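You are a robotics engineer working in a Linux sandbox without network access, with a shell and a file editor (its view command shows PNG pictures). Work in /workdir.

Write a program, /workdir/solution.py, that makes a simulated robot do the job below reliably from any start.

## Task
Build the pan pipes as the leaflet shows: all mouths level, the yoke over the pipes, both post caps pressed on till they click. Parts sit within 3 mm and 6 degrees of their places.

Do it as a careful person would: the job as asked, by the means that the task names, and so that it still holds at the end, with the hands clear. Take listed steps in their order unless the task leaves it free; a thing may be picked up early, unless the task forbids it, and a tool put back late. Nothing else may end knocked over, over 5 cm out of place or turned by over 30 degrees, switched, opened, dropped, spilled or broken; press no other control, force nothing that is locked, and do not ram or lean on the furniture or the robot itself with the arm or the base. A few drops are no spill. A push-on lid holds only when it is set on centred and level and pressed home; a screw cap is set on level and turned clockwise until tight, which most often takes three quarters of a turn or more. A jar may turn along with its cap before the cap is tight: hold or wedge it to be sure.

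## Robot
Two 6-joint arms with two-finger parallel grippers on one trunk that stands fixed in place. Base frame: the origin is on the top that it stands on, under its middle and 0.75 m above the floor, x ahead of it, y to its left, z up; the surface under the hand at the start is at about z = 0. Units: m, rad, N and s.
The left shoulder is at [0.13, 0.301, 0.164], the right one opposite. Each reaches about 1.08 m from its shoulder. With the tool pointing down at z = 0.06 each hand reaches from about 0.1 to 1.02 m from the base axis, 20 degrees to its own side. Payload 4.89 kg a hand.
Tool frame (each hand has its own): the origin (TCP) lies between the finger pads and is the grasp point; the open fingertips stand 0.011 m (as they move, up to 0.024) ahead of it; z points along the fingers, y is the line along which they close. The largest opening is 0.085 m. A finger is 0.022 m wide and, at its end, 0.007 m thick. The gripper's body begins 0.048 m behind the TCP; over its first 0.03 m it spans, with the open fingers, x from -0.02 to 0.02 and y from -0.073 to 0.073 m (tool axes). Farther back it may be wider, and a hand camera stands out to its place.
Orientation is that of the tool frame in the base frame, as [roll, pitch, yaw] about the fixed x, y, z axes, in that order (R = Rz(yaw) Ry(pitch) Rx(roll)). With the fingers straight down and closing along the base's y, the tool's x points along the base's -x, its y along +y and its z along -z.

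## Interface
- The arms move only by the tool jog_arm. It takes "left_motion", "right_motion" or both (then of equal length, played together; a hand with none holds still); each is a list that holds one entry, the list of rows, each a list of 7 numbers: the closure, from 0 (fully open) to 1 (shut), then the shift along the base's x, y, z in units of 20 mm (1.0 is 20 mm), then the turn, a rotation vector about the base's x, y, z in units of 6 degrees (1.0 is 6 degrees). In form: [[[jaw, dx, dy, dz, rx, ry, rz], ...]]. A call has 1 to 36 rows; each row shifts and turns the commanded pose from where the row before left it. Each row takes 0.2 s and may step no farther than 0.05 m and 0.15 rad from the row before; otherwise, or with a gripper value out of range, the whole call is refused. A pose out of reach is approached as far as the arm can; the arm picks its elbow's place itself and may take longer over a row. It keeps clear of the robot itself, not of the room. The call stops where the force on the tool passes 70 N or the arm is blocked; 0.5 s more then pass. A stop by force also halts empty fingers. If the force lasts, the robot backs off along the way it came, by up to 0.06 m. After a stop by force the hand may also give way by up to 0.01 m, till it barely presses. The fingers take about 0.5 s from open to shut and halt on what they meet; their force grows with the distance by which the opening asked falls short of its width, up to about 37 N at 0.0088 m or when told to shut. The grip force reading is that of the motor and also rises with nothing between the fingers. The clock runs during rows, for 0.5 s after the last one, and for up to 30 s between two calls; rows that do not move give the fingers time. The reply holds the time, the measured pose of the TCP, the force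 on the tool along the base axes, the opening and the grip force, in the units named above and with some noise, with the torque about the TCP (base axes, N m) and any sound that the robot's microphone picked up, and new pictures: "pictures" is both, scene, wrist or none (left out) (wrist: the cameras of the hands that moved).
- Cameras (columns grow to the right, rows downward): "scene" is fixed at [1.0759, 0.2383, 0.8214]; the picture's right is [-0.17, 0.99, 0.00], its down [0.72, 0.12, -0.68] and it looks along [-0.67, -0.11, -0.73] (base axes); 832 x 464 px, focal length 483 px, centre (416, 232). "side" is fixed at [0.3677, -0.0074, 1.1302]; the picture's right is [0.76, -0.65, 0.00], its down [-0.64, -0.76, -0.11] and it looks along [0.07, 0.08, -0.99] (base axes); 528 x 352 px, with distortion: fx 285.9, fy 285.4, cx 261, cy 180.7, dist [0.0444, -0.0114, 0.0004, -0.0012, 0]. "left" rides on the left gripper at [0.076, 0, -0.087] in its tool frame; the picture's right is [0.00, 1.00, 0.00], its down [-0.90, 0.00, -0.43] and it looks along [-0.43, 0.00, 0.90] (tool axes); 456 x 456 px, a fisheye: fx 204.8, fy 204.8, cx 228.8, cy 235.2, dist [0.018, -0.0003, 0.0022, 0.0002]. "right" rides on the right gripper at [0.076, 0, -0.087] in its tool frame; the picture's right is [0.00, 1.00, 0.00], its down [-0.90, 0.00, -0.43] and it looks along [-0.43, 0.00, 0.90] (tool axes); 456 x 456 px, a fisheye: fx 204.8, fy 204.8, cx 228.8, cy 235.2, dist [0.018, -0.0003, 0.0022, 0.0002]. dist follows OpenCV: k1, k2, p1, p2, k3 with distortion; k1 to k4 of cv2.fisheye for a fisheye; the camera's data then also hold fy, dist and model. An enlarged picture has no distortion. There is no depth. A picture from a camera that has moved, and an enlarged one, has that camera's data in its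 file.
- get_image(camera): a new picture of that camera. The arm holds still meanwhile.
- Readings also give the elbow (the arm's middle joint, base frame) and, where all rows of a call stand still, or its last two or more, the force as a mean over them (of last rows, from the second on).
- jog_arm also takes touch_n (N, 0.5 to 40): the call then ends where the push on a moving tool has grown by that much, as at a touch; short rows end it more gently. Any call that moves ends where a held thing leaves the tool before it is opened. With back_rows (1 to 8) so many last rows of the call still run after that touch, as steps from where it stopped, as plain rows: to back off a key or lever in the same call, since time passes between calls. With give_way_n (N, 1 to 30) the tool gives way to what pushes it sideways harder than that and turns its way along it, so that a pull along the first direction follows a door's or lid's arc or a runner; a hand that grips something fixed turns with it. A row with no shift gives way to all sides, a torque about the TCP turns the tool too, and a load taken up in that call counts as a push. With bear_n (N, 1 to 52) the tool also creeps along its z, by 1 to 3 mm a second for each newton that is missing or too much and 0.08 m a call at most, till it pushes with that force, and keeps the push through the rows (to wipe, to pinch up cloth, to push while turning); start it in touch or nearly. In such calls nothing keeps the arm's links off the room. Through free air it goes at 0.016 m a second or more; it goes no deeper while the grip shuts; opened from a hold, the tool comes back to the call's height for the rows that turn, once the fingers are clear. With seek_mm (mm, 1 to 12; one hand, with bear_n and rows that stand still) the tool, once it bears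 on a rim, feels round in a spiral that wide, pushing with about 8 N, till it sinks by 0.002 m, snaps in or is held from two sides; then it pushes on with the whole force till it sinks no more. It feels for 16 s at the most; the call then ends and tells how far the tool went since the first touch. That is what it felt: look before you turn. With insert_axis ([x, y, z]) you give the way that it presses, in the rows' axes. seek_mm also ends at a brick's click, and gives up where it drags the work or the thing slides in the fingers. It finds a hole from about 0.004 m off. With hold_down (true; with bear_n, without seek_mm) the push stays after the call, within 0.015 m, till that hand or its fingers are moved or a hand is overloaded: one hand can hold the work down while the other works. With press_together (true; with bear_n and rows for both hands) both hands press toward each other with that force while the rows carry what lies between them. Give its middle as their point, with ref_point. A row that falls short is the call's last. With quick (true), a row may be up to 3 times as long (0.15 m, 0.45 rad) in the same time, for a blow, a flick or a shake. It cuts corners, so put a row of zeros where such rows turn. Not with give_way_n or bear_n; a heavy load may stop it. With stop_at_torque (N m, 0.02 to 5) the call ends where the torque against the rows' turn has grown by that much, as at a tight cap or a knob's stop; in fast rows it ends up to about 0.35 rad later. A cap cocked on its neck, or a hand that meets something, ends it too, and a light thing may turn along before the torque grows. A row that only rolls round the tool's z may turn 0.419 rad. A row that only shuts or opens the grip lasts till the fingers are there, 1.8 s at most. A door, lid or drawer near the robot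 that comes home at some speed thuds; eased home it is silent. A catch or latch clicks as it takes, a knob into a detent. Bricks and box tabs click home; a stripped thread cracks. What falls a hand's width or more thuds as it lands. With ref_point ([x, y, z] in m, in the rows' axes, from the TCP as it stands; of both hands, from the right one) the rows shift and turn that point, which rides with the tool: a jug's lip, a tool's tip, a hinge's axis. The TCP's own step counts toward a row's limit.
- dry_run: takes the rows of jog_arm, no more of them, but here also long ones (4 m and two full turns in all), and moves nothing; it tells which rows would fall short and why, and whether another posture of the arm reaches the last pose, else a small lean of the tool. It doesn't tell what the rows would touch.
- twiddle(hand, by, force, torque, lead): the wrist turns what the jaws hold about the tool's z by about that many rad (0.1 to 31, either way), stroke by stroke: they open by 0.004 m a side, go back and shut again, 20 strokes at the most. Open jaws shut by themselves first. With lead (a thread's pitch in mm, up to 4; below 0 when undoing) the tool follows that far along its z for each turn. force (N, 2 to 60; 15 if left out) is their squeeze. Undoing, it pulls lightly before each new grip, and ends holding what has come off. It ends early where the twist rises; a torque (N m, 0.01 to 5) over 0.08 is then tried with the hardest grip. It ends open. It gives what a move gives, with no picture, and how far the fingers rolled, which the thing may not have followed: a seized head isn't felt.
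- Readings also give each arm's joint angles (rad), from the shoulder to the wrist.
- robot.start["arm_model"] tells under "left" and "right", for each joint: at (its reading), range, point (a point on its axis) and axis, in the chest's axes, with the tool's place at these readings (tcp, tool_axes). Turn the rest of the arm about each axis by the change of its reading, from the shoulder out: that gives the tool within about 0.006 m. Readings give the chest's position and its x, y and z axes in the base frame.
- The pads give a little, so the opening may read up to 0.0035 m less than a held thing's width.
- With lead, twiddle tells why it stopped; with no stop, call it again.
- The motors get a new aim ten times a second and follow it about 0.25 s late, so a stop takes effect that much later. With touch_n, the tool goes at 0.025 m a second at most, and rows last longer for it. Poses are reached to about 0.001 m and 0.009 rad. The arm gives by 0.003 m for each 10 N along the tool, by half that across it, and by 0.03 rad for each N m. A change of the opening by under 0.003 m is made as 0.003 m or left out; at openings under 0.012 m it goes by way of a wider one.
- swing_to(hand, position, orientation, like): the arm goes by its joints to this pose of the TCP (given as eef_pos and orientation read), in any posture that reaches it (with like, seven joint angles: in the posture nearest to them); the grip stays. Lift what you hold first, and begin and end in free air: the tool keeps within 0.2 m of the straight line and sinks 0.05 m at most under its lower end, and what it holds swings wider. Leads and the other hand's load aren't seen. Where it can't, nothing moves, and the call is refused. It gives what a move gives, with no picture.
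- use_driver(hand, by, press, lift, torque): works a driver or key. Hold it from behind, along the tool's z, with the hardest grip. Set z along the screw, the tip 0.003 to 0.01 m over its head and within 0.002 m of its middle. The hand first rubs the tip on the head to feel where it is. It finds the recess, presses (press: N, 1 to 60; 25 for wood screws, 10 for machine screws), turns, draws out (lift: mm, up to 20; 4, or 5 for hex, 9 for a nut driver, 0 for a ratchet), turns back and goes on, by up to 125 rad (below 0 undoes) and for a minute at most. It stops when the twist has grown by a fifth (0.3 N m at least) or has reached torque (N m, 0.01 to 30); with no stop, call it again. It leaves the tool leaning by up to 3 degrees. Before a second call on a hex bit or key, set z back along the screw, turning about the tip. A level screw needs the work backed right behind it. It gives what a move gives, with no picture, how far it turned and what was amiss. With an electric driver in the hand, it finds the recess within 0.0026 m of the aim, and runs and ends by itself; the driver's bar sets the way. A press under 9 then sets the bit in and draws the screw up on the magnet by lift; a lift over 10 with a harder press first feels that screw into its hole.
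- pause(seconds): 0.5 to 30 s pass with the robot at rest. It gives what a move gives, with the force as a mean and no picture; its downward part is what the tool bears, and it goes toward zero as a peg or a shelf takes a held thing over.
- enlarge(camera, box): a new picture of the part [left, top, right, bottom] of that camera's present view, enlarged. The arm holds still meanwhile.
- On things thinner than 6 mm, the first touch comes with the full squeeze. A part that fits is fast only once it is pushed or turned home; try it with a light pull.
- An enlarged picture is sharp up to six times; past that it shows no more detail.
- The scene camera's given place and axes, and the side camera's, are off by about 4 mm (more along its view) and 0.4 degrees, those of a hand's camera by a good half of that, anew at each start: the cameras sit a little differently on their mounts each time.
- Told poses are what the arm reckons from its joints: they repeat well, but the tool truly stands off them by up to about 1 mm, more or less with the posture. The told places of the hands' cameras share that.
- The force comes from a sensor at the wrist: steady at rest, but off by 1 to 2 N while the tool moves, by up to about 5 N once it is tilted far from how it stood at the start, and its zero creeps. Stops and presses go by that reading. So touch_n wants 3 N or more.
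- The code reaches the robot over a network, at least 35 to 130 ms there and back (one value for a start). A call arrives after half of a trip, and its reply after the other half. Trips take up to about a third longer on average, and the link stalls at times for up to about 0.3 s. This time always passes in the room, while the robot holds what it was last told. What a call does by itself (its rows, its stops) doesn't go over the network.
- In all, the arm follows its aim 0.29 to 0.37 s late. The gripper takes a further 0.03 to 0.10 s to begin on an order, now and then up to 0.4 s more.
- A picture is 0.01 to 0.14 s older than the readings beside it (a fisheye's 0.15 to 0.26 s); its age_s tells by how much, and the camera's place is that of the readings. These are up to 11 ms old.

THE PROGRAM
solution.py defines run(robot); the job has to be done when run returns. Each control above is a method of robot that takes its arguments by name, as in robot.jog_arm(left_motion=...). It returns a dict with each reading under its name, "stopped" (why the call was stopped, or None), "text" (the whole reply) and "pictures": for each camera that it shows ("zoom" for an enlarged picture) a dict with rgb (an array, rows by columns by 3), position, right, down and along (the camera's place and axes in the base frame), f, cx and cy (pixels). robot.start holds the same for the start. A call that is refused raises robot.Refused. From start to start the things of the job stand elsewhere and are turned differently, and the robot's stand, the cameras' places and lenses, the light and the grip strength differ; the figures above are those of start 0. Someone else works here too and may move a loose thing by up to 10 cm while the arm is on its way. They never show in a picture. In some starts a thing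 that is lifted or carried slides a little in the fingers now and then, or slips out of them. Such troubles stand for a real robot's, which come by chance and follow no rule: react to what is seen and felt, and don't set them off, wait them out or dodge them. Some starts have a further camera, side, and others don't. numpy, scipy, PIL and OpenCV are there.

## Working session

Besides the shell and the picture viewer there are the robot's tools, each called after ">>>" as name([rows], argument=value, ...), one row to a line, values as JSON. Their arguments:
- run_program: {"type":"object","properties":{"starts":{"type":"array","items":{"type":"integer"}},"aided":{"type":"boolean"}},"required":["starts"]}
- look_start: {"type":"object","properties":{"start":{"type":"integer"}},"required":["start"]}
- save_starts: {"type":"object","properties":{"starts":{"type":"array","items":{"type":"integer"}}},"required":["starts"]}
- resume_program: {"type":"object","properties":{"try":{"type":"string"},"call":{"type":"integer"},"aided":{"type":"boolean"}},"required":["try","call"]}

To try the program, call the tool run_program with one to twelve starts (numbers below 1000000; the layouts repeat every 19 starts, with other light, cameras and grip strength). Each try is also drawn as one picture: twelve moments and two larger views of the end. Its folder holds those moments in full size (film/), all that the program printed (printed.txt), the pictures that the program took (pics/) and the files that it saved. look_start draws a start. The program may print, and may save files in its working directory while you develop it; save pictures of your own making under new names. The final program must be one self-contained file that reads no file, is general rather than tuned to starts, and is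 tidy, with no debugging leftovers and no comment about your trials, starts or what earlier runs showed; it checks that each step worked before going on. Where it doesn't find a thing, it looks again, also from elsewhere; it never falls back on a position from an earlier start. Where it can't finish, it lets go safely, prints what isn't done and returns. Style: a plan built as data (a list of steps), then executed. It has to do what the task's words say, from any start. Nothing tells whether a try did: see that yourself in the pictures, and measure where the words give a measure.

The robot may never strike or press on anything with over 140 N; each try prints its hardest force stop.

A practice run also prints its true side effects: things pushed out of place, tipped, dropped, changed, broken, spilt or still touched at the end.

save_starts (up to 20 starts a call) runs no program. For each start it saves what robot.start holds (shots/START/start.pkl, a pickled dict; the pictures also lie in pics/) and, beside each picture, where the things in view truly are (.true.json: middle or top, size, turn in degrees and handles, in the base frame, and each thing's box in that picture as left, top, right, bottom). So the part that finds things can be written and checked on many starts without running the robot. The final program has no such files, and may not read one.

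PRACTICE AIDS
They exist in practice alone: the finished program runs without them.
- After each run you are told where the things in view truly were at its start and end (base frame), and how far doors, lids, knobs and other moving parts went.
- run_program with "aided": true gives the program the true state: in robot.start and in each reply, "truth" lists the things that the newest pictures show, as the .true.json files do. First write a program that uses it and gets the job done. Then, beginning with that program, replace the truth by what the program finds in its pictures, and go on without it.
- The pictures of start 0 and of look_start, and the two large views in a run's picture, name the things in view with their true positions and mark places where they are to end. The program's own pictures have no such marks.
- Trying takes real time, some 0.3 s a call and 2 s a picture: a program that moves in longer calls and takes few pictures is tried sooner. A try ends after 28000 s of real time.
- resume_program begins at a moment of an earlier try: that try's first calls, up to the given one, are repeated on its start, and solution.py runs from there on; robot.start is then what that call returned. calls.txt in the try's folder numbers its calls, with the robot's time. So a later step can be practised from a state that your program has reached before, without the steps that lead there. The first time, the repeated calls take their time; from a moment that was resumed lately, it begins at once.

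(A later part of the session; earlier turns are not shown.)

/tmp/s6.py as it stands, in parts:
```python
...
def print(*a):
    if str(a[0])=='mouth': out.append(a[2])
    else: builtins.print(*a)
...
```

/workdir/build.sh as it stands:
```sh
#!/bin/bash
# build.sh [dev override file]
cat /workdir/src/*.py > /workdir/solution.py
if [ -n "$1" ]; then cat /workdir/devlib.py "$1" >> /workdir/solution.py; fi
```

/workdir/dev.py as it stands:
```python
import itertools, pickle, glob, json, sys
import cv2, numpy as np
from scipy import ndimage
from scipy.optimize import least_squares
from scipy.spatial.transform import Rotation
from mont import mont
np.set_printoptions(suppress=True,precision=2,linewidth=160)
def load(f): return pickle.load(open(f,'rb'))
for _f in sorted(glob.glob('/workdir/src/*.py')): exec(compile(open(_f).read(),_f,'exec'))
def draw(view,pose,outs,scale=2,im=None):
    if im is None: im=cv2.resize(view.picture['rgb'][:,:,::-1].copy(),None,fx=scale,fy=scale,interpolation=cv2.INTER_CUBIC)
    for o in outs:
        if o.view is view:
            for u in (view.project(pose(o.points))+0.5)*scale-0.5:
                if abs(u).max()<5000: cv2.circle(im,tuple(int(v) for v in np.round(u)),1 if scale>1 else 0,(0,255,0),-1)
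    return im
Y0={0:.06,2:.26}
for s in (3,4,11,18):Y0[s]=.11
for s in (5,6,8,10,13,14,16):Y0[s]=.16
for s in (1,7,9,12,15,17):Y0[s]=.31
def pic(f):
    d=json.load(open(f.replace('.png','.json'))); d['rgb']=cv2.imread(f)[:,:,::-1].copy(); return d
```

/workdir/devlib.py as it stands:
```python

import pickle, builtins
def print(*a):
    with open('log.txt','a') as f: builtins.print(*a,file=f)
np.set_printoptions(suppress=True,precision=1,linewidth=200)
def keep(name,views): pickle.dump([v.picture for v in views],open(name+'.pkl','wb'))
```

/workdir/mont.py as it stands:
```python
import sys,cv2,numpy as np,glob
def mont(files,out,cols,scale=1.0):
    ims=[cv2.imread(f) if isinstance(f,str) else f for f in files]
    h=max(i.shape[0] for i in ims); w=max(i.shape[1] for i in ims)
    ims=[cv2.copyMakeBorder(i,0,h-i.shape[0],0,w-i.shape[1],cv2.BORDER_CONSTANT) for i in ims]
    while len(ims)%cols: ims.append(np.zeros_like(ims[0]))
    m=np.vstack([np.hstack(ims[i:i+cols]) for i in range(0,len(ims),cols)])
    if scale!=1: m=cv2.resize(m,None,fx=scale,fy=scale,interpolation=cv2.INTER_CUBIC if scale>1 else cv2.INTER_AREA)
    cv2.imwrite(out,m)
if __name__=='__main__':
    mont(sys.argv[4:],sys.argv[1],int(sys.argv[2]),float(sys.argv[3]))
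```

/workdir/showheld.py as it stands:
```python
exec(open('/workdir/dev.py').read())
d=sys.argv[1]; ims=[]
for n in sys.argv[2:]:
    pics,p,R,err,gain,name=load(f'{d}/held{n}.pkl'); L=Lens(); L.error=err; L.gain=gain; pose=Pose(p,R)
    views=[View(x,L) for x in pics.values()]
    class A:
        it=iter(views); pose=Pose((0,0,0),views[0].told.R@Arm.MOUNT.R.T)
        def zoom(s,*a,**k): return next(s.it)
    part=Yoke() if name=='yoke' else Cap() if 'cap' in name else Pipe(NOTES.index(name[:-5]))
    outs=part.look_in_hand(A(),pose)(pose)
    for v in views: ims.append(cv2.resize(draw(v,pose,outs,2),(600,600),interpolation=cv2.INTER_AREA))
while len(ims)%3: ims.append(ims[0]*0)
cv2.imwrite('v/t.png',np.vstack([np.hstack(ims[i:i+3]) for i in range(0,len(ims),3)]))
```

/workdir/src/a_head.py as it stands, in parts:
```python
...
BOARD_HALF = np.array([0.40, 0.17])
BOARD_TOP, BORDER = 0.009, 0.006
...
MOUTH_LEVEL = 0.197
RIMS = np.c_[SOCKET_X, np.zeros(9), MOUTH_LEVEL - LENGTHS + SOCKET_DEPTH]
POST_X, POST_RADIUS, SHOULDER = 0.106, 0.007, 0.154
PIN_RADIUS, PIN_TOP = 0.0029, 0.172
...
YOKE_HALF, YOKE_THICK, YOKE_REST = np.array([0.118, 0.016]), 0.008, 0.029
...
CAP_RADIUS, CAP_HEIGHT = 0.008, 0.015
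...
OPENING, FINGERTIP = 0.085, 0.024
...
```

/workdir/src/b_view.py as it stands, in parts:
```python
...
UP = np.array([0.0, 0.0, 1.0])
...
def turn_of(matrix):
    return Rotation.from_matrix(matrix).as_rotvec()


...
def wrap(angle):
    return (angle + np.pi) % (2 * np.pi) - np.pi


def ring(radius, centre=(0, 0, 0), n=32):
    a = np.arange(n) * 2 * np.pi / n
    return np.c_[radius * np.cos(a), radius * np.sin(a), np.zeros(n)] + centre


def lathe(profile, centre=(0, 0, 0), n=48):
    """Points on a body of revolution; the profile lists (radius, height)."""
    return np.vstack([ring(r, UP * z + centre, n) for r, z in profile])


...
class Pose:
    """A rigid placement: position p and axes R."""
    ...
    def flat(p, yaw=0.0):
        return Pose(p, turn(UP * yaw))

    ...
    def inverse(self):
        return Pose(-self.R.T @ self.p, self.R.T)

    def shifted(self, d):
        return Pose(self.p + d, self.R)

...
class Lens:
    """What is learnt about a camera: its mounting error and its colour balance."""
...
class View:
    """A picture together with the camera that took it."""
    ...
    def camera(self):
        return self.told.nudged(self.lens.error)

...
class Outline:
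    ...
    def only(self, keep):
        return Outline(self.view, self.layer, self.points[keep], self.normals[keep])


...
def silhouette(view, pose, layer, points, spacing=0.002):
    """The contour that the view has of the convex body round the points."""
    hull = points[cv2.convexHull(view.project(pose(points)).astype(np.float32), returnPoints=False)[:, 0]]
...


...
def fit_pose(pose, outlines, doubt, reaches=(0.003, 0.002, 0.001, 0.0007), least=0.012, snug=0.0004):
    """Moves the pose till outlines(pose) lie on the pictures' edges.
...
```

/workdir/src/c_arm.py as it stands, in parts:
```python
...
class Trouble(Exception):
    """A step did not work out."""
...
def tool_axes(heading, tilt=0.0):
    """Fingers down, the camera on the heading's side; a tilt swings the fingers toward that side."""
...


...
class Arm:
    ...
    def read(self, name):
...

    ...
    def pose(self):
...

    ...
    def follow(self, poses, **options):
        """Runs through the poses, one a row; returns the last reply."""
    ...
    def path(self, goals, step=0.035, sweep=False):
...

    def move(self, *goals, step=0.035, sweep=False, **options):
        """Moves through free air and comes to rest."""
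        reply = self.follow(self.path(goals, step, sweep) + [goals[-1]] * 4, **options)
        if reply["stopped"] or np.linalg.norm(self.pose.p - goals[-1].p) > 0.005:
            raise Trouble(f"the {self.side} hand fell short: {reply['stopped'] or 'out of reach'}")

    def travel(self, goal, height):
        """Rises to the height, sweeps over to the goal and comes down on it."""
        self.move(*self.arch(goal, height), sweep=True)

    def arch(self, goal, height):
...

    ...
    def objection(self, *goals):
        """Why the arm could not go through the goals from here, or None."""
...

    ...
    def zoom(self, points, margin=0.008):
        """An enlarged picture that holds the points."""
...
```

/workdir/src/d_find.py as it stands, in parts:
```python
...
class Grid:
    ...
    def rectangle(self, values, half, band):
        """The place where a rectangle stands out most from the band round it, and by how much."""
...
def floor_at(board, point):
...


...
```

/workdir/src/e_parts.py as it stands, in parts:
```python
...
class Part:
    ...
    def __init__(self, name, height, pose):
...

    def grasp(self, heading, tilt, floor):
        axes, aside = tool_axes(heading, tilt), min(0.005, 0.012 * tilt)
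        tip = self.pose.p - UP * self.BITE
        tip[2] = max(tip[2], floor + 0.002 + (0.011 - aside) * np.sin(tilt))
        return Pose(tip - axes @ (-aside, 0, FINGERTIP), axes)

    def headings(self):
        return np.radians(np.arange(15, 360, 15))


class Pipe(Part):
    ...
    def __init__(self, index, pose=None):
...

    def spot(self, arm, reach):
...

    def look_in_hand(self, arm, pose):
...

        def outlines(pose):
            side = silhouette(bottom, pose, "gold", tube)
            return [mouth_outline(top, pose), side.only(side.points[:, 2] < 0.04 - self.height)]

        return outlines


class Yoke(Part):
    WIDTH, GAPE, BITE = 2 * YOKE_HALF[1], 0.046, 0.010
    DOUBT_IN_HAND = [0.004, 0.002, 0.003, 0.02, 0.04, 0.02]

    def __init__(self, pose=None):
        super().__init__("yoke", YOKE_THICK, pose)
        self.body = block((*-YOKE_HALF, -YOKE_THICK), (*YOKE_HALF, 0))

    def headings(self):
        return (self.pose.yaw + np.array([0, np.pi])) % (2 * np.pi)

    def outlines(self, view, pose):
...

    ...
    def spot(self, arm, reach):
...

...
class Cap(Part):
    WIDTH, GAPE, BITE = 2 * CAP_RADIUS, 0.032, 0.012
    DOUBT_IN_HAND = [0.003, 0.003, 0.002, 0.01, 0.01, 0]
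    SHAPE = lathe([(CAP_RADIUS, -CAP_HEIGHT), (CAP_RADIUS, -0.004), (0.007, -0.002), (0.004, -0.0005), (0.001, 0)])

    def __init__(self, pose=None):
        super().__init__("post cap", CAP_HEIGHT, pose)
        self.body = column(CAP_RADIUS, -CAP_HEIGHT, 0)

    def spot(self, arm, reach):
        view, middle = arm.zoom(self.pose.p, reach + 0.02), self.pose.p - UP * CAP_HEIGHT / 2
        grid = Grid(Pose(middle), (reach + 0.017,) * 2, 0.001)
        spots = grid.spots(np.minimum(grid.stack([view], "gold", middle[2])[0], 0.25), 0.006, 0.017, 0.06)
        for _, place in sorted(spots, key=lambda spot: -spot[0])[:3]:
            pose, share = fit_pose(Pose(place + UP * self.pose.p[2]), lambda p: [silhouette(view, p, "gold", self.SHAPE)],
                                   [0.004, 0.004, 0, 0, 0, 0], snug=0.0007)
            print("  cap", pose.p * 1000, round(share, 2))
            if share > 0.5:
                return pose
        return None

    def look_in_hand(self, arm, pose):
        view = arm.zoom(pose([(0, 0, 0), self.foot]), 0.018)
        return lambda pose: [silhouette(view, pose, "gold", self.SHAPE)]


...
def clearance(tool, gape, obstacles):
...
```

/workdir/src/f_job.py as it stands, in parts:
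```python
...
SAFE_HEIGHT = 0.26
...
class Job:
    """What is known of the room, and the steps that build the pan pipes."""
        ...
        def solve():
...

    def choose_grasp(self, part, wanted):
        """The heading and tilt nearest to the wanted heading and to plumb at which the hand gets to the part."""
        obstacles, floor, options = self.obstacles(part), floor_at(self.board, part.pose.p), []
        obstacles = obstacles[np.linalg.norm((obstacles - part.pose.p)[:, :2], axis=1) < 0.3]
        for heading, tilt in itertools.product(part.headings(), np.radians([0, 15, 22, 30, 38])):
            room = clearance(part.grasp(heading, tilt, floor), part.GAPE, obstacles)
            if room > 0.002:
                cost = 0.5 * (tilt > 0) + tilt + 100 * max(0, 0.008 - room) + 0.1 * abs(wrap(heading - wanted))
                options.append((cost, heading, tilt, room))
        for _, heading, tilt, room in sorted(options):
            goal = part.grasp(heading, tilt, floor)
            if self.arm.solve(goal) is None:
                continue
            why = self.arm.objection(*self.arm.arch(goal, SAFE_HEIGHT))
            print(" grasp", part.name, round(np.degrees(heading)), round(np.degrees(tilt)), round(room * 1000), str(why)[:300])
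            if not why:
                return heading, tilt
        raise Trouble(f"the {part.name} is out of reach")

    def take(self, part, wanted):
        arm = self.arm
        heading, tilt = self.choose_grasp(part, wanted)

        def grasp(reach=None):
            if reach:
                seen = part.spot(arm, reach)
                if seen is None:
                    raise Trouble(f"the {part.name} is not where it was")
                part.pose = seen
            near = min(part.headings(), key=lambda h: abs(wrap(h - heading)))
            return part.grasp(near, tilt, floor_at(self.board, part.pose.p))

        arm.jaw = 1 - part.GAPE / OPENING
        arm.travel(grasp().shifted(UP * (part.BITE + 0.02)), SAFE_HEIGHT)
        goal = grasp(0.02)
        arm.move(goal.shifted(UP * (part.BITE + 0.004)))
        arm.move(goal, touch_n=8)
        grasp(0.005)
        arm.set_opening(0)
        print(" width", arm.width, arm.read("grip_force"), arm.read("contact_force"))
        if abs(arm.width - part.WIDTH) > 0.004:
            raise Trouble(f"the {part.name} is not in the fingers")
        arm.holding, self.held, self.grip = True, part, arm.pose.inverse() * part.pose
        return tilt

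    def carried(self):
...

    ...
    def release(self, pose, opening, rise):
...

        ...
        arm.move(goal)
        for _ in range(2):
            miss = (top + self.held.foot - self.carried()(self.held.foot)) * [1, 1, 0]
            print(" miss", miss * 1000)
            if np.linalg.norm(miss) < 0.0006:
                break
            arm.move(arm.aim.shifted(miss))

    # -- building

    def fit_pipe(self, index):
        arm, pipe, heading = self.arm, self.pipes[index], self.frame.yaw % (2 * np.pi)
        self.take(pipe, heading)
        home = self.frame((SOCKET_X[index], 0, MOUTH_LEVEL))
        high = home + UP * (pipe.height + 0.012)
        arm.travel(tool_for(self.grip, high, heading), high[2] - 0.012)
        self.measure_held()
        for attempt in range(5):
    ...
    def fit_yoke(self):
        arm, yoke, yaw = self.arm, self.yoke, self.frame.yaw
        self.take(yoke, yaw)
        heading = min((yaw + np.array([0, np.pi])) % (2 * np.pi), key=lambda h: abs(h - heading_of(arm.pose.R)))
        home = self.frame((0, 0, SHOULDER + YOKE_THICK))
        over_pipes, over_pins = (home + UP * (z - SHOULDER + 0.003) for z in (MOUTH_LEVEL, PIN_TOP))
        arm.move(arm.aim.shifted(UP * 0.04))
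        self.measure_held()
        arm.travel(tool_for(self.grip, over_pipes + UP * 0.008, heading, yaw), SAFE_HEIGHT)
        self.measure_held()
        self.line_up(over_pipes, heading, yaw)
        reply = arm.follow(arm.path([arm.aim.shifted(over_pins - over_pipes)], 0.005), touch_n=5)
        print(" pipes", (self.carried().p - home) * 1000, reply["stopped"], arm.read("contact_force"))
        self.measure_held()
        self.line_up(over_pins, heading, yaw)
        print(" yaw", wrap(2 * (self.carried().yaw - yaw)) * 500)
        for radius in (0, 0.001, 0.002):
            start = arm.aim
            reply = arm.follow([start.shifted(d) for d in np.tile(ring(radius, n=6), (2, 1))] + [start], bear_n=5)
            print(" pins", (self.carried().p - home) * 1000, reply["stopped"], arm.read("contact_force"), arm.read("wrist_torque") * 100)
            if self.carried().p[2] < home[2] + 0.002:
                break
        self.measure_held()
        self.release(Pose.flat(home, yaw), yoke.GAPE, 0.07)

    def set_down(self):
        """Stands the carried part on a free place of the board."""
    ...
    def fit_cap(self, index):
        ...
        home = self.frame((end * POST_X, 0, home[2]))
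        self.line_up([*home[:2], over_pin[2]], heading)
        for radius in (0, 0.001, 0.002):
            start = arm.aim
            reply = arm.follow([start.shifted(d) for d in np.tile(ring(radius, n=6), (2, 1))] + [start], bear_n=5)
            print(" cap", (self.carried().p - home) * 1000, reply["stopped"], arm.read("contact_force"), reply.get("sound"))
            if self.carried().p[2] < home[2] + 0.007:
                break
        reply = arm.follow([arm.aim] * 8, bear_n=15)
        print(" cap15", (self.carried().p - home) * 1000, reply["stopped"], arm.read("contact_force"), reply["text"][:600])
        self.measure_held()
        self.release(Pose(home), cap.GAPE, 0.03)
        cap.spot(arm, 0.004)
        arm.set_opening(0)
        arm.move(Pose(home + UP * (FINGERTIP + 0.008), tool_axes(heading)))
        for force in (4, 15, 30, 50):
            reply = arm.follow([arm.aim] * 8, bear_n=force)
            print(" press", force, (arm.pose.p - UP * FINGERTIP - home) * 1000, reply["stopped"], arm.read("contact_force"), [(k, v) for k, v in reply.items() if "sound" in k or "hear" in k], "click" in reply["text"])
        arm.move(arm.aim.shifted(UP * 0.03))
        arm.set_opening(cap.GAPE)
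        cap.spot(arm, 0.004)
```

```bash
cd /workdir
python3 - <<'E'
s=open('/workdir/src/e_parts.py').read()
old=s[s.index("    def grasp(self"):s.index("    def headings(self):\n        return np.radians")]
new='''    def grasp(self, floor, heading, tilt, aside):
        """The tool pose that takes the part so far aside of the fingertips' middle, away from the camera."""
        axes, tip = tool_axes(heading, tilt), self.pose.p - UP * self.BITE
        tip[2] = max(tip[2], floor + 0.002 + (0.011 - aside) * np.sin(tilt))
        return Pose(tip - axes @ (-aside, 0, FINGERTIP), axes)

'''
s=s.replace(old,new)
s=s.replace("DOUBT_IN_HAND = [0.004, 0.002, 0.003, 0.02, 0.04, 0.02]","DOUBT_IN_HAND = [0.004, 0.001, 0.002, 0.001, 0.004, 0.01]")
open('/workdir/src/e_parts.py','w').write(s)
s=open('/workdir/src/f_job.py').read()
old=s[s.index("    def choose_grasp"):s.index("        arm.jaw = 1 - part.GAPE / OPENING")]
new='''    def grasps(self, part, headings, tilts):
        """The tool poses that take the part and touch nothing else, each with its cost."""
        obstacles, floor = self.obstacles(part), floor_at(self.board, part.pose.p)
        if floor < BOARD_TOP:
            rims = [rectangle(BOARD_HALF - inset, z, 0.003) for inset, z in ((0, 0.004), (0, BOARD_TOP), (0.004, BOARD_TOP))]
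            obstacles = np.vstack([obstacles, self.board(np.vstack(rims))])
        obstacles = obstacles[np.linalg.norm((obstacles - part.pose.p)[:, :2], axis=1) < 0.25]
        for heading, tilt in itertools.product(headings, tilts):
            for rank, aside in enumerate((0.005, 0.007, 0.009) if tilt else (0, 0.003, -0.003, 0.006, -0.006)):
                tool = part.grasp(floor, heading, tilt, aside)
                room = clearance(tool, part.GAPE, obstacles)
                if room > 0.0005:
                    yield 0.5 * (tilt > 0) + tilt + 0.05 * rank + 0.001 / room, heading, tilt, tool
                if room > 0.01:
                    break

    def choose_grasp(self, part, wanted):
        """The roomiest and most upright grasp, near the wanted heading, that the arm can get to."""
        options = self.grasps(part, part.headings(), np.radians([0, 15, 22, 30, 38]))
        for cost, heading, tilt, tool in sorted(options, key=lambda o: o[0] + 0.1 * abs(wrap(o[1] - wanted))):
            if self.arm.solve(tool) is None:
                continue
            why = self.arm.objection(*self.arm.arch(tool, SAFE_HEIGHT))
            print(" grasp", part.name, round(np.degrees(heading)), round(np.degrees(tilt)), round(cost, 2), str(why)[:200])
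            if not why:
                return heading, tilt, tool
        raise Trouble(f"the {part.name} is out of reach")

    def take(self, part, wanted):
        arm = self.arm
        heading, tilt, goal = self.choose_grasp(part, wanted)

        def grasp(reach):
            seen = part.spot(arm, reach)
            if seen is None:
                raise Trouble(f"the {part.name} is not where it was")
            part.pose = seen
            options = list(self.grasps(part, [min(part.headings(), key=lambda h: abs(wrap(h - heading)))], [tilt]))
            if not options:
                raise Trouble(f"there is no room to take the {part.name}")
            return min(options, key=lambda option: option[0])[-1]

'''
s=s.replace(old,new)
s=s.replace("arm.travel(grasp().shifted(UP * (part.BITE + 0.02)), SAFE_HEIGHT)","arm.travel(goal.shifted(UP * (part.BITE + 0.02)), SAFE_HEIGHT)")
old=s[s.index("        reply = arm.follow(arm.path([arm.aim.shifted(over_pins"):s.index("        self.release(Pose.flat(home, yaw)")]
new='''        self.lower(home[2], 14)
'''
s=s.replace(old,new)
s=s.replace('''        over_pipes, over_pins = (home + UP * (z - SHOULDER + 0.003) for z in (MOUTH_LEVEL, PIN_TOP))
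''','''        over_pipes = home + UP * (MOUTH_LEVEL - SHOULDER + 0.003)
''')
s=s.replace('''        self.release(Pose.flat(home, yaw), yoke.GAPE, 0.07)
''','''        self.release(Pose.flat(home, yaw), yoke.GAPE, 0.07)
        yoke.spot(arm, 0.01)
''').replace("self.lower(home[2], 14)","self.lower(home[2])")
s=s.replace('''    # -- building
''','''    def lower(self, height):
        """Lets the carried part down till its top is at the height, stirring it where it catches."""
        arm = self.arm
        line = arm.aim
        for radius in (0, 0.001, 0.0015, 0.002):
            if radius:
                start = Pose([*line.p[:2], arm.aim.p[2]], line.R)
                reply = arm.follow([start.shifted(d) for d in np.tile(ring(radius, n=6), (2, 1))] + [start],
                                   bear_n=3, insert_axis=[0, 0, -1])
                print(" stir", self.carried().p * 1000, reply["stopped"], arm.read("contact_force"))
            if self.carried().p[2] > height + 0.0015:
                reply = arm.follow(arm.path([arm.aim.shifted(UP * (height - 0.001 - self.carried().p[2]))], 0.003), touch_n=3)
                print(" lower", self.carried().p * 1000, str(reply["stopped"])[:20], arm.read("contact_force"), arm.read("wrist_torque") * 100, reply.get("sound"))
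            if self.carried().p[2] < height + 0.0015:
                return True
        return False

    # -- building
''')
old=s[s.index("        for radius in (0, 0.001, 0.002):\n            start = arm.aim\n            reply = arm.follow([start.shifted(d) for d in np.tile(ring(radius, n=6), (2, 1))] + [start], bear_n=5)"):s.index("        reply = arm.follow([arm.aim] * 8, bear_n=15)")]
s=s.replace(old,"        self.lower(home[2] + 0.005)\n")
open('/workdir/src/f_job.py','w').write(s)
E
cat > dev/t1.py <<'E'
RESUME = None
def run(robot):
    import traceback
    plan=[("locate_board",),("locate_kit",),("measure_frame",)]+[("fit_pipe",i) for i in range(9)]+[("fit_yoke",),("fit_cap",0),("fit_cap",1)]
    job=Job.__new__(Job); first=0
    def state():
        d={k:v for k,v in job.__dict__.items()}
        return d
    class P(pickle.Pickler):
        def persistent_id(s,o):
            if o is robot: return 'robot'
            if isinstance(o,type) and o.__name__ in globals() and globals()[o.__name__] is o and o.__module__==Job.__module__: return o.__name__
        def reducer_override(s,o):
            if type(o).__module__==Job.__module__ and not isinstance(o,type): return (object.__new__,(type(o),),o.__dict__)
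            return NotImplemented
    class U(pickle.Unpickler):
        def persistent_load(s,k): return robot if k=='robot' else globals()[k]
    if RESUME:
        first=RESUME[1]; job.__dict__.update(U(open(f'/workdir/runs/{RESUME[0]}/state{first}.pkl','rb')).load())
    else: job.__init__(robot)
    try:
        for n,(name,*a) in list(enumerate(plan))[first:]:
            try:
                P(open(f'state{n}.pkl','wb')).dump(state())
            except Exception as e: print('nostate',repr(e))
            print("STEP",n,name,a,job.arms[0].readings['time']); getattr(job,name)(*a)
    except Exception:
        print(traceback.format_exc())
E
./build.sh dev/t1.py
```

```text
(no output)
```

>>> run_program(starts=[12,0])

```text
start 12: the program ran to its end; ended at 424 s after 246 calls; force stops 0; side effects: pan board is still touched; picture: runs/015_start12/film.png
truly, at the start (base frame, m): do pipe middle [0.405, 0.52, 0.096], turned -90.0 degrees; re pipe middle [0.305, 0.1, 0.087], turned -90.0 degrees; mi pipe middle [0.305, 0.59, 0.079], turned -90.0 degrees; fa pipe middle [0.405, 0.03, 0.075], turned -90.0 degrees; sol pipe middle [0.305, 0.52, 0.069], turned -90.0 degrees; la pipe middle [0.305, -0.04, 0.063], turned -90.0 degrees; si pipe middle [0.305, 0.66, 0.057], turned -90.0 degrees; high do pipe middle [0.405, 0.1, 0.055], turned -90.0 degrees; high re pipe middle [0.405, 0.59, 0.051], turned -90.0 degrees; pipe yoke middle [0.215, 0.31, 0.025], turned -90.0 degrees; post cap middle [0.147, 0.316, 0.008], turned -9.0 degrees; post cap middle [0.379, 0.149, 0.017], turned -76.0 degrees; electric pencil sharpener start key middle [0.555, 0.462, 0.112], slid to -0.0 (shut 0.0, open 0.003); label printer battery cover middle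 [0.351, -0.155, 0.032], turned to 0.0 degrees (shut 0.0, open 115.0); label printer letter q key middle [0.285, -0.132, 0.026], slid to -0.0 (shut 0.0, open 0.003); electric pencil sharpener middle [0.59, 0.45, 0.055], turned -90.0 degrees
truly, at the end (base frame, m): do pipe middle [0.36, 0.392, 0.11], turned -81.0 degrees; re pipe middle [0.36, 0.372, 0.119], turned -90.0 degrees; mi pipe middle [0.36, 0.351, 0.127], turned -90.0 degrees; fa pipe middle [0.36, 0.33, 0.131], turned -90.0 degrees; sol pipe middle [0.36, 0.31, 0.137], turned -90.0 degrees; la pipe middle [0.36, 0.289, 0.143], turned -90.0 degrees; si pipe middle [0.36, 0.269, 0.148], turned -90.0 degrees; high do pipe middle [0.36, 0.248, 0.151], turned -90.0 degrees; high re pipe middle [0.36, 0.228, 0.155], turned -90.0 degrees; pipe yoke middle [0.36, 0.31, 0.159], turned -90.0 degrees; post cap middle [0.147, 0.316, 0.008], turned -9.0 degrees; post cap middle [0.379, 0.149, 0.017], turned -76.0 degrees; pan pipe work board middle [0.325, 0.31, 0.016], turned -90.0 degrees; pan pipe frame middle [0.36, 0.31, 0.09], turned -90.0 degrees; desk stapler lever middle [0.609, -0.43, 0.096], turned to -0.0 degrees (shut 0.0, open 20.0); card terminal one key middle [0.28, -0.536, 0.028], slid to -0.0 (shut 0.0, open 0.003)
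truly, parts that move: electric pencil sharpener start key slides from 0 (shut) to 3 (open) mm: -0 at the start, -0 to -0 on the way, -0 at the end; label printer battery cover turns from 0 (shut) to 115 (open) degrees: 0 at the start, 0 to 0 on the way, 0 at the end; label printer letter q key slides from 0 (shut) to 3 (open) mm: -0 at the start, -0 to -0 on the way, -0 at the end; desk stapler lever turns from 0 (shut) to 20 (open) degrees: -0 at the start, -0 to -0 on the way, -0 at the end; card terminal one key slides from 0 (shut) to 3 (open) mm: -0 at the start, -0 to -0 on the way, -0 at the end; card terminal two key slides from 0 (shut) to 3 (open) mm: -0 at the start, -0 to -0 on the way, -0 at the end; electric pencil sharpener shavings drawer slides from 0 (shut) to 70 (open) mm: 0 at the start, 0 to 0 on the way, 0 at the end; label printer letter w key slides from 0 (shut) to 3 (open) mm: -0 at the start, -0 to -0 on the way, -0 at the end

start 0: the program ran to its end; ended at 414 s after 250 calls; force stops 0; side effects: none; picture: runs/015_start0/film.png
truly, at the start (base frame, m): do pipe middle [0.405, 0.27, 0.096], turned -90.0 degrees; re pipe middle [0.305, -0.15, 0.087], turned -90.0 degrees; mi pipe middle [0.305, 0.34, 0.079], turned -90.0 degrees; fa pipe middle [0.405, -0.22, 0.075], turned -90.0 degrees; sol pipe middle [0.305, 0.27, 0.069], turned -90.0 degrees; la pipe middle [0.305, -0.29, 0.063], turned -90.0 degrees; si pipe middle [0.305, 0.41, 0.057], turned -90.0 degrees; high do pipe middle [0.405, -0.15, 0.055], turned -90.0 degrees; high re pipe middle [0.405, 0.34, 0.051], turned -90.0 degrees; pipe yoke middle [0.215, 0.06, 0.025], turned -90.0 degrees; post cap middle [0.371, 0.419, 0.017], turned 10.0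 degrees; post cap middle [0.173, 0.074, 0.017], turned 159.0 degrees; electric pencil sharpener start key middle [0.555, 0.212, 0.112], slid to -0.0 (shut 0.0, open 0.003); battery charger middle [0.578, -0.03, 0.014], turned -90.0 degrees; battery charger plug middle [0.745, -0.1, 0.075], turned -90.0 degrees; electric pencil sharpener middle [0.59, 0.2, 0.055], turned -90.0 degrees
truly, at the end (base frame, m): do pipe middle [0.36, 0.142, 0.11], turned -90.0 degrees; re pipe middle [0.36, 0.121, 0.119], turned -90.0 degrees; mi pipe middle [0.36, 0.101, 0.127], turned -90.0 degrees; fa pipe middle [0.36, 0.08, 0.131], turned -90.0 degrees; sol pipe middle [0.36, 0.06, 0.137], turned -90.0 degrees; la pipe middle [0.36, 0.039, 0.143], turned -90.0 degrees; si pipe middle [0.36, 0.019, 0.148], turned -90.0 degrees; high do pipe middle [0.36, -0.002, 0.151], turned -90.0 degrees; high re pipe middle [0.36, -0.022, 0.155], turned -90.0 degrees; pipe yoke middle [0.36, 0.061, 0.159], turned -90.0 degrees; post cap middle [0.36, 0.166, 0.171], turned 14.0 degrees; post cap middle [0.173, 0.074, 0.017], turned 159.0 degrees; pan pipe frame middle [0.36, 0.06, 0.09], turned -90.0 degrees; electric pencil sharpener start key middle [0.555, 0.212, 0.112], slid to -0.0 (shut 0.0, open 0.003); pan pipe work board middle [0.325, 0.06, 0.016], turned -90.0 degrees; electric pencil sharpener middle [0.59, 0.2, 0.055], turned -90.0 degrees
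truly, parts that move: electric pencil sharpener start key slides from 0 (shut) to 3 (open) mm: -0 at the start, -0 to -0 on the way, -0 at the end; bar lamp arm turns from 0 (shut) to 50 (open) degrees: -0 at the start, -0 to -0 on the way, -0 at the end; desk stapler lever turns from 0 (shut) to 20 (open) degrees: -0 at the start, -0 to -0 on the way, -0 at the end; electric pencil sharpener shavings drawer slides from 0 (shut) to 70 (open) mm: 0 at the start, 0 to 0 on the way, 0 at the end; label printer battery cover turns from 0 (shut) to 115 (open) degrees: 0 at the start, 0 to 0 on the way, 0 at the end; label printer letter q key slides from 0 (shut) to 3 (open) mm: -0 at the start, -0 to -0 on the way, -0 at the end; label printer letter w key slides from 0 (shut) to 3 (open) mm: -0 at the start, -0 to -0 on the way, -0 at the end; label printer letter a key slides from 0 (shut) to 3 (open) mm: -0 at the start, -0 to -0 on the way, -0 at the end
```

```bash
cd /workdir; for s in 12 0; do echo == $s; sed -n '/^STEP 12/,$p' runs/015_start$s/log.txt | grep -v "^ miss\|^ width\|^  File\|~~~" | cut -c1-420; grep -c after runs/015_start$s/log.txt; done; python3 mont.py v/t.png 4 0.9 $(ls runs/015_start12/pics/*zoom.png | tail -1) $(ls runs/015_start0/pics/*zoom.png | tail -7)
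```

```text
== 12
STEP 12 fit_yoke [] 385.9
 grasp yoke 90 22 0.92 None
  yoke [214.8 309.7  29. ] -89.7093110530936 0.78
  yoke [214.8 309.7  29. ] -89.78633062884802 0.78
 held 19 [-0.7 -0.2 -1.7] [-0.  -1.8 -1.8] [-0.7 -0.2 -1.7] 0.85 0.032
 held 20 [-0.1 -0.1 -3.2] [-0.1  1.5  1.1] [-0.2 -0.1 -3.2] 0.78 0.032
 lower [359.6 310.3 161.7] None [-0.7  1.3  1.1] [-25.  -5.   2.] None
  yoke [359.8 309.3 162. ] -89.55748484377324 0.72
STEP 13 fit_cap [0] 414.4
 grasp post cap 105 30 1.28 None
  cap [146.6 315.6  15. ] 0.82
Traceback (most recent call last):
<run_path>.Trouble: the left hand fell short: stopped in row 2 (left hand): the force on the tool changed by as much as was asked; the commanded pose now lies on the row's line, as far along as the tool got

15
== 0
STEP 12 fit_yoke [] 353.6
 grasp yoke 270 0 0.2 None
  yoke [215.   60.3  29. ] -89.95992344470802 0.81
  yoke [214.9  60.1  29. ] -89.93913406894 0.83
 held 19 [ 0.1 -0.  -0.6] [-0.1 -1.  -3.8] [ 0.1 -0.  -0.6] 0.88 0.032
 held 20 [ 0.1 -0.2 -0.2] [-0.1 -2.   0.4] [ 0.1 -0.2 -0.2] 0.85 0.032
 lower [359.7  60.5 162.1] stopped in row 16 (l [-0.6 -0.3  1.3] [ 5. -7.  1.] None
  yoke [359.6  60.9 162. ] -90.15203852453791 0.68
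STEP 13 fit_cap [0] 382.2
 grasp post cap 90 0 0.05 None
  cap [371.  418.8  24. ] 1.0
  cap [371.1 418.2  24. ] 1.0
 held 21 [-0.4  1.4  0.9] [ 0.9  0.1 -0. ] [-0.4  1.4  0.9] 0.88 0.0156
  frame [ 0.2 -0.1  0. ] 0.66
 lower [360.6 166.1 187.2] stopped in row 3 (le [-0.4  0.1  0.6] [ 0. -3.  0.] None
 stir [359.8 166.3 182. ] None [-0.3  0.3  0.3]
 cap15 [-0.5  0.1  1.1] None [-3.4  1.3 13.5] time: 409.8
left_eef_pos: [0.3603, 0.1655, 0.1897]
left_orientation: [-3.14, 0.002, 1.569]
left_contact_force: [-3.4, 1.3, 13.5]
left_mean force: [-3.08, 1.7, 12.52]
left_wrist_torque: [0.09, 0.07, -0.02]
left_grip_width: 0.0156
left_grip_force: 36.2
left_joint angles: [0.353, -0.222, 0.0, 2.176, 1.951, 1.567, -1.22]
left_elbow: [-0.0301, 0.4459, 0.579]
right_eef_pos: [0.4201, -0.546, 0.3804]
right_orientation: [3.14, -0.002, 3.141]
right_contact_force: [0.4, 0.5, 0.1]
right_mean force: [0.22, 0.44, 0.29]
right_wrist_torque: [-0.06, 0.04, 0.01]
right_grip_width: 0.0852
right_grip_force: 0.1
ri
 held 22 [-0.   0.6  1.3] [ 0.8 -0.5  0. ] [-0.   0.6  1.3] 0.77 0.0156
Traceback (most recent call last):
<run_path>.Trouble: the left hand fell short: out of reach

9
```

View /workdir/v/t.png

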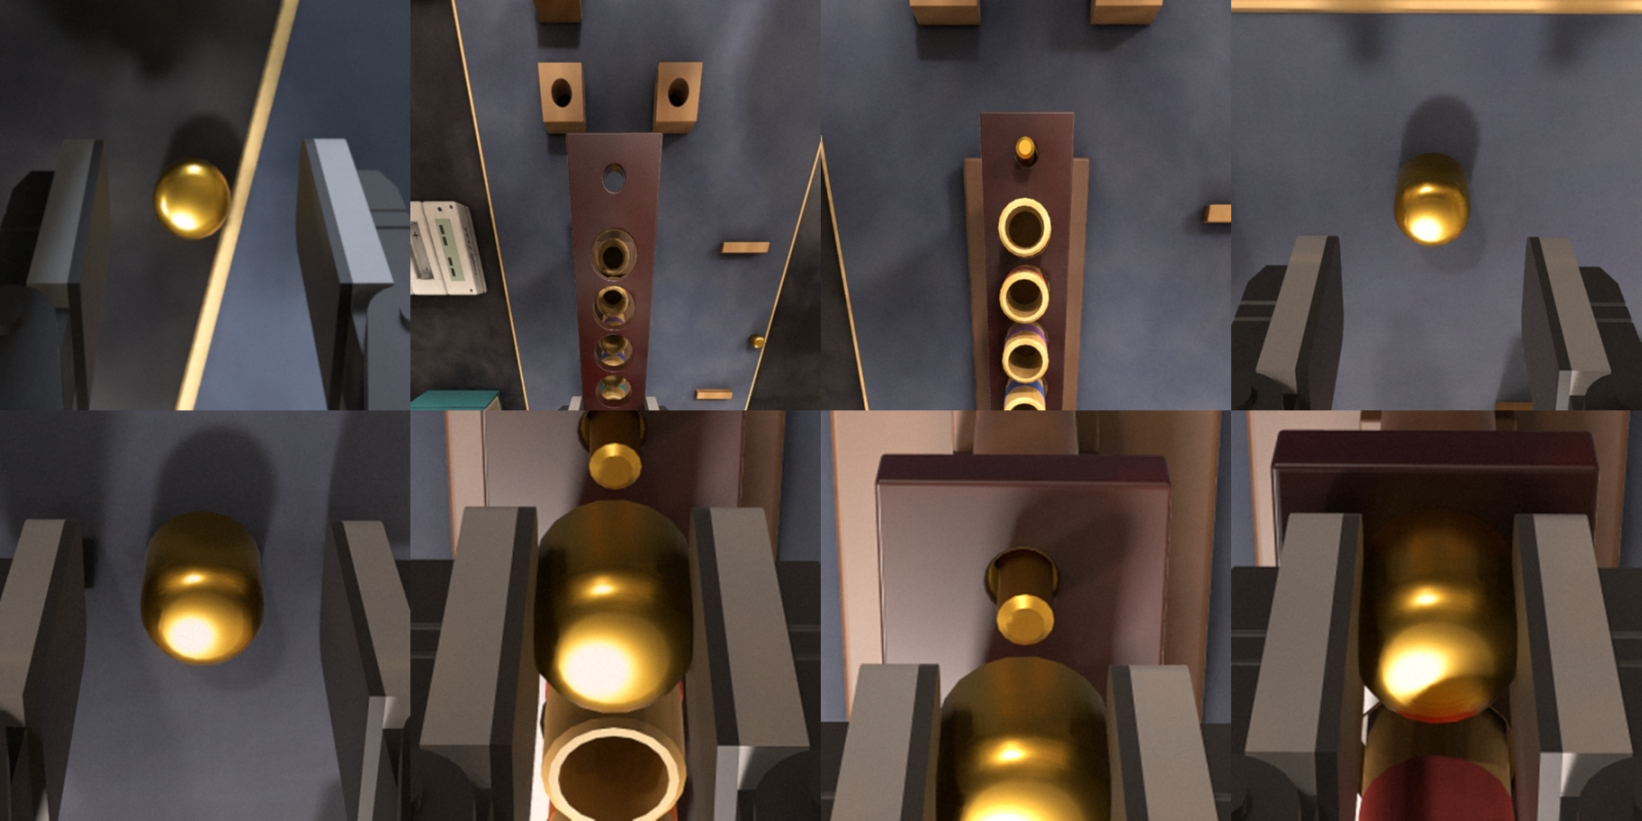

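```bash
cd /workdir && python3 showheld.py runs/015_start12 19 20 && cp v/t.png v/t1.png && python3 showheld.py runs/015_start0 21 22 && python3 -c "
import cv2,numpy as np
a=cv2.imread('v/t1.png')[:,:1200];b=cv2.imread('v/t.png')[:,:1200]
cv2.imwrite('v/t.png',np.vstack([a,b]))"; grep -n "41[0-9]\.[0-9] s" runs/015_start12/calls.txt | head -8;  grep -n " 38[0-9]\.[0-9] s" runs/015_start0/calls.txt | head -8; grep nostate runs/015_start0/log.txt | head -1
```

```text
238:238 410.9 s jog_arm
239:239 412.3 s jog_arm
240:240 414.4 s jog_arm
241:241 414.4 s enlarge
242:242 416.2 s dry_run
231:231 380.3 s jog_arm
232:232 382.2 s jog_arm
233:233 382.2 s enlarge
234:234 382.4 s dry_run
```

View /workdir/v/t.png

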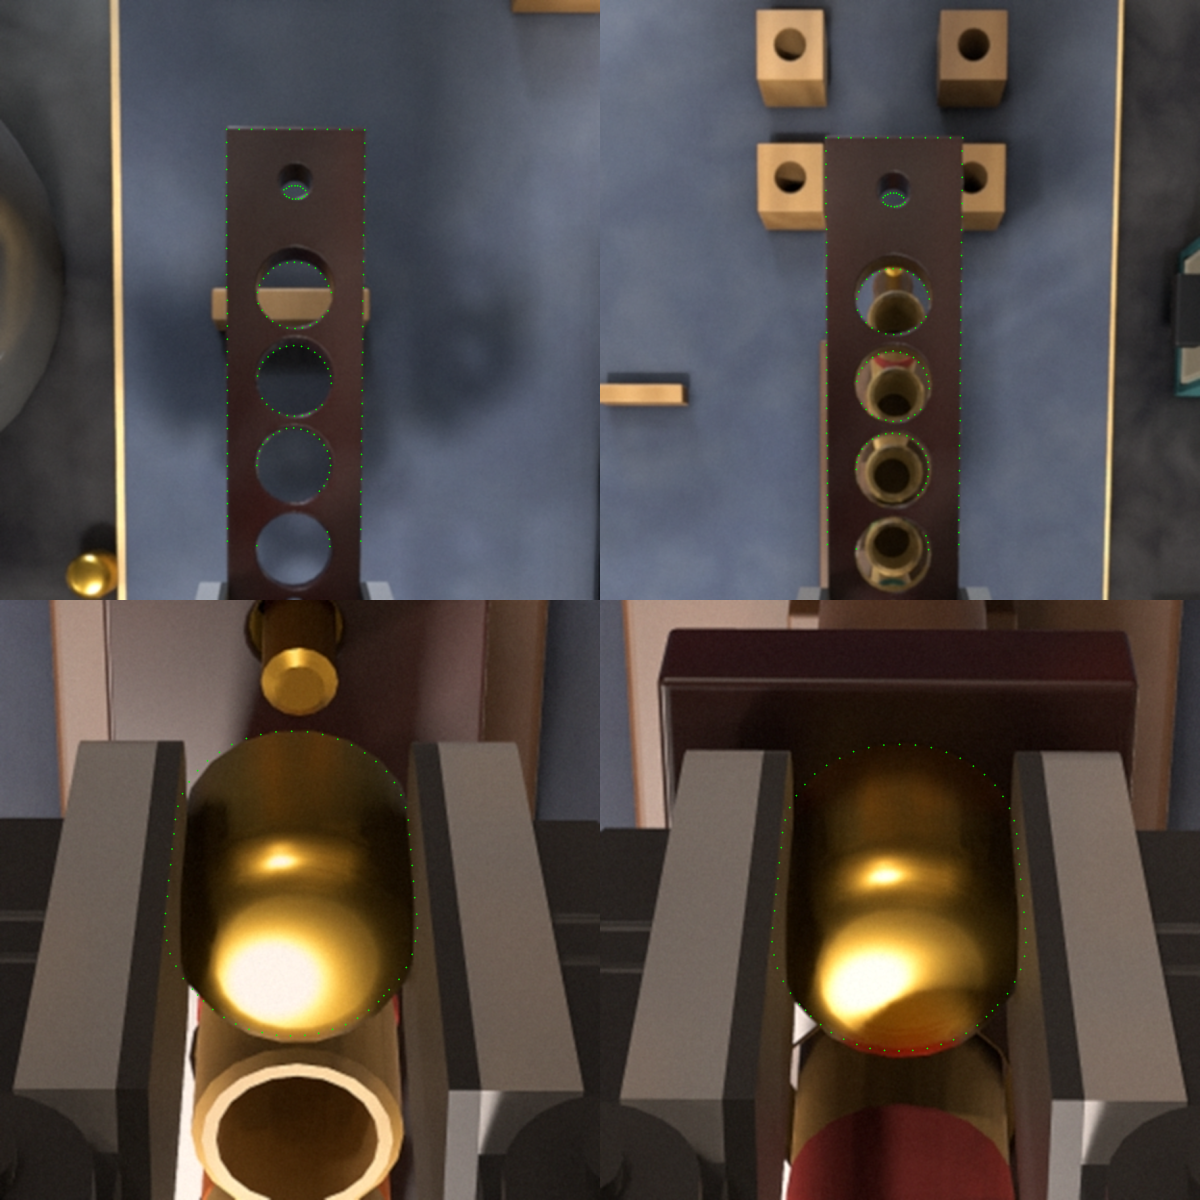

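```bash
cd /workdir && cat > /tmp/s12.py <<'E'
exec(open('/workdir/dev.py').read())
np.set_printoptions(precision=1)
for run,ns in (('015_start12',(19,20)),('014_start12',(19,20)),('015_start0',(19,20))):
  for n in ns:
    pics,p,R,err,gain,name=load(f'runs/{run}/held{n}.pkl'); L=Lens(); L.error=err; L.gain=gain; pose=Pose(p,R)
    v=[View(x,L) for x in pics.values()][0]; y=Yoke()
    end=np.sign(pose.R[:,0]@(v.camera.p-pose.p))
    o=lambda q:[e.only(end*e.points[:,0]>.02) for e in y.outlines(v,q)]
    f,sh=fit_pose(pose,o,[.004,.002,.01,.001,.2,.02],(.002,.001,.0007,.0005))
    cam=v.camera.inverse()*f
    print(run,n,(f.p-pose.p)*1000,turn_of(pose.R.T@f.R)*1000,round(sh,2),'tilt',f.R[2,0]*1000,'dist',np.linalg.norm(cam.p)*1000)
pics,p,R,err,gain,name=load(f'runs/015_start0/held21.pkl'); L=Lens(); L.error=err; L.gain=gain
fs=sorted(glob.glob('runs/015_start0/pics/*zoom.png'))[-5:-3]; views=[View(pic(f),L) for f in fs]
best=[]
for h1 in (.003,.004,.005,.006,.007):
  for r1 in (.002,.004,.0055):
    for drop in (0,.0007,.0015):
      a=np.linspace(0,np.pi/2,6); prof=[(.008,-.015)]+[(r1+(.008-r1)*np.cos(t),-h1+(h1-drop)*np.sin(t)) for t in a]+[(r1/2,-drop/4),(0.0001,0)]
      S=lathe(prof); o=lambda q:[silhouette(v,q,'gold',S,.001) for v in views]
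      f,sh=fit_pose(Pose((.371,.4188,.024)),o,[.002,.002,.002,0,0,0],(.0015,.001,.0007),snug=.0002); best.append((round(float(sh),2),h1,r1,drop,f.p*1000))
for b in sorted(best,key=lambda b:-b[0])[:6]: print(b)
E
python3 /tmp/s12.py
```

```text
015_start12 19 [0.  0.  0.3] [-0.  -2.9  0.1] 0.81 tilt 5.713289901282424 dist 137.0826341977568
015_start12 20 [ 0.1 -0.1 -1.3] [-0.1 12.4  0.7] 0.77 tilt -12.96605946633355 dist 141.6363997449258
014_start12 19 [ 0.  -0.1 -0.3] [0.  3.1 0. ] 0.8 tilt 8.841394681268596 dist 137.54555581321588
014_start12 20 [-0.  -0.1 -0.3] [-0.   3.7 -0.9] 0.77 tilt -12.999317312907905 dist 138.72318592574942
015_start0 19 [ 0.   0.1 -0.6] [-0.1 -7.3 -0.2] 0.87 tilt 8.258701961339513 dist 133.41284962289802
015_start0 20 [-0.   0.1 -0.7] [-0.1 -9.2  0.9] 0.83 tilt 12.253889682418201 dist 133.5592681769556
(0.67, 0.007, 0.004, 0, array([371. , 419.7,  26.2]))
(0.64, 0.007, 0.0055, 0, array([371.1, 418.8,  24.3]))
(0.64, 0.007, 0.0055, 0.0007, array([371.1, 419.4,  25.5]))
(0.62, 0.005, 0.004, 0.0007, array([371.1, 418.8,  24.3]))
(0.62, 0.006, 0.004, 0, array([371.1, 419.3,  25.3]))
(0.62, 0.006, 0.0055, 0, array([371.1, 418.6,  23.8]))
```

```bash
cd /workdir && grep -h " held" runs/015_start12/log.txt | awk '{print $2,$3,$4,$5,$6,$7,$8,$9,$10}' | tr '\n' ';' | cut -c1-900; python3 - <<'E'
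s=open('/workdir/src/a_head.py').read()
s=s.replace("0.106, 0.007, 0.154","0.106, 0.007, 0.155")
open('/workdir/src/a_head.py','w').write(s)
s=open('/workdir/src/e_parts.py').read()
s=s.replace("2 * YOKE_HALF[1], 0.046, 0.010","2 * YOKE_HALF[1], 0.046, 0.014")
s=s.replace("2 * CAP_RADIUS, 0.032, 0.012","2 * CAP_RADIUS, 0.032, 0.0125")
s=s.replace("SHAPE = lathe([(CAP_RADIUS, -CAP_HEIGHT), (CAP_RADIUS, -0.004), (0.007, -0.002), (0.004, -0.0005), (0.001, 0)])",
"SHAPE = lathe([(CAP_RADIUS, -CAP_HEIGHT), (CAP_RADIUS, -0.0055), (0.0077, -0.0035), (0.0069, -0.0019),\n                   (0.0057, -0.0008), (0.004, -0.0003), (0.001, 0)])")
s=s.replace('''        return lambda pose: [silhouette(view, pose, "gold", self.SHAPE)]
''','''
        def outlines(pose):
            edge = silhouette(view, pose, "gold", self.SHAPE, 0.001)
            return [edge.only(abs((pose(edge.points) - pose.p) @ arm.pose.R[:, 1]) < 0.0065)]

        return outlines
''')
s=s.replace("DOUBT_IN_HAND = [0.003, 0.003, 0.002, 0.01, 0.01, 0]","DOUBT_IN_HAND = [0.003, 0.003, 0.0002, 0, 0, 0]")
open('/workdir/src/e_parts.py','w').write(s)
s=open('/workdir/src/c_arm.py').read()
old=s[s.index("        reply = self.follow(self.path(goals, step, sweep)"):s.index("    def travel")]
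new='''        for _ in range(3):
            reply = self.follow(self.path(goals, step, sweep) + [goals[-1]] * 4, **options)
            if reply["stopped"]:
                break
            if np.linalg.norm(self.pose.p - goals[-1].p) < 0.002:
                return
            print("   again", (self.pose.p - goals[-1].p) * 1000)
            goals = goals[-1:]
        raise Trouble(f"the {self.side} hand fell short: {reply['stopped'] or 'out of reach'}")

'''
s=s.replace(old,new)
open('/workdir/src/c_arm.py','w').write(s)
s=open('/workdir/src/f_job.py').read()
old=s[s.index("            rims = [rectangle("):s.index("        obstacles = obstacles[np.linalg.norm((obstacles - part.pose.p)")]
new='''            rims = [rectangle(BOARD_HALF - inset, BOARD_TOP, 0.003) for inset in np.arange(0, 0.05, 0.003)]
            obstacles = np.vstack([obstacles, self.board(np.vstack([rectangle(BOARD_HALF, 0.004, 0.003), *rims]))])
'''
s=s.replace(old,new)
s=s.replace('''arm.read("contact_force"), reply["text"][:600])''','''arm.read("contact_force"), reply["text"][reply["text"].index("chest axes"):][60:])
        arm.follow([arm.aim] * 3)
        print(" rest", (self.carried().p - home) * 1000, arm.read("contact_force"))''')
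s=s.replace('''[(k, v) for k, v in reply.items() if "sound" in k or "hear" in k], "click" in reply["text"])''','''[k for k in reply if "left" not in k and "right" not in k], reply["text"][reply["text"].index("chest axes"):][60:])''')
open('/workdir/src/f_job.py','w').write(s)
E
sed -i 's/^RESUME = .*/RESUME = ("015_start0", 13)/' dev/t1.py; ./build.sh dev/t1.py
```

```text
1 [ 0.1 1.2 -0.8] [-5. 2.3 -0. ];2 [-0.2 -0.3 0.6] [1. 0.3 0. ] [-0.3;3 [-0.3 0.2 -0.6] [-0.6 2.8 0. ] [-0.7;4 [-0.2 -0.3 -0.2] [ 1.3 0.4 -0. ];5 [-0.3 0.2 -0.7] [-5.4 2.1 0. ] [-0.5;6 [ 0.1 -0.3 0.8] [1.2 0.2 0. ];7 [-0. 0.9 -1. ] [1.3 3.1 0. ];8 [ 0.3 -1. 0.6] [2.9 1.6 0. ];9 [ 0. 0.6 -0.3] [-4.7 0.6 0. ];10 [ 0.4 -0.4 -0.1] [ 0.9 -1.5 -0.;11 [-0.6 -0.1 -0.4] [ 0.1 0.5 -0. ];12 [ 0.1 0.3 -0.2] [ 0.9 0.6 -0.;13 [ 0.1 0. -0. ] [-2.7 -2.7 0.;14 [-0.1 -0.2 0.1] [-0.4 -0.4 0. ] [-0.1;15 [-0.2 0.1 -0.2] [ 0.4 2.5 -0. ];16 [-0.1 0.1 -0. ] [ 2.1 -0.1 -0.;17 [-0.4 -0.1 -0.2] [-1.9 -3.1 -0. ] [-0.1;18 [ 0. -0.3 0. ] [ 0.3 -1.2;19 [-0.7 -0.2 -1.7] [-0. -1.8 -1.8] [-0.7 -0.2;20 [-0.1 -0.1 -3.2] [-0.1 1.5 1.1] [-0.2 -0.1;
```

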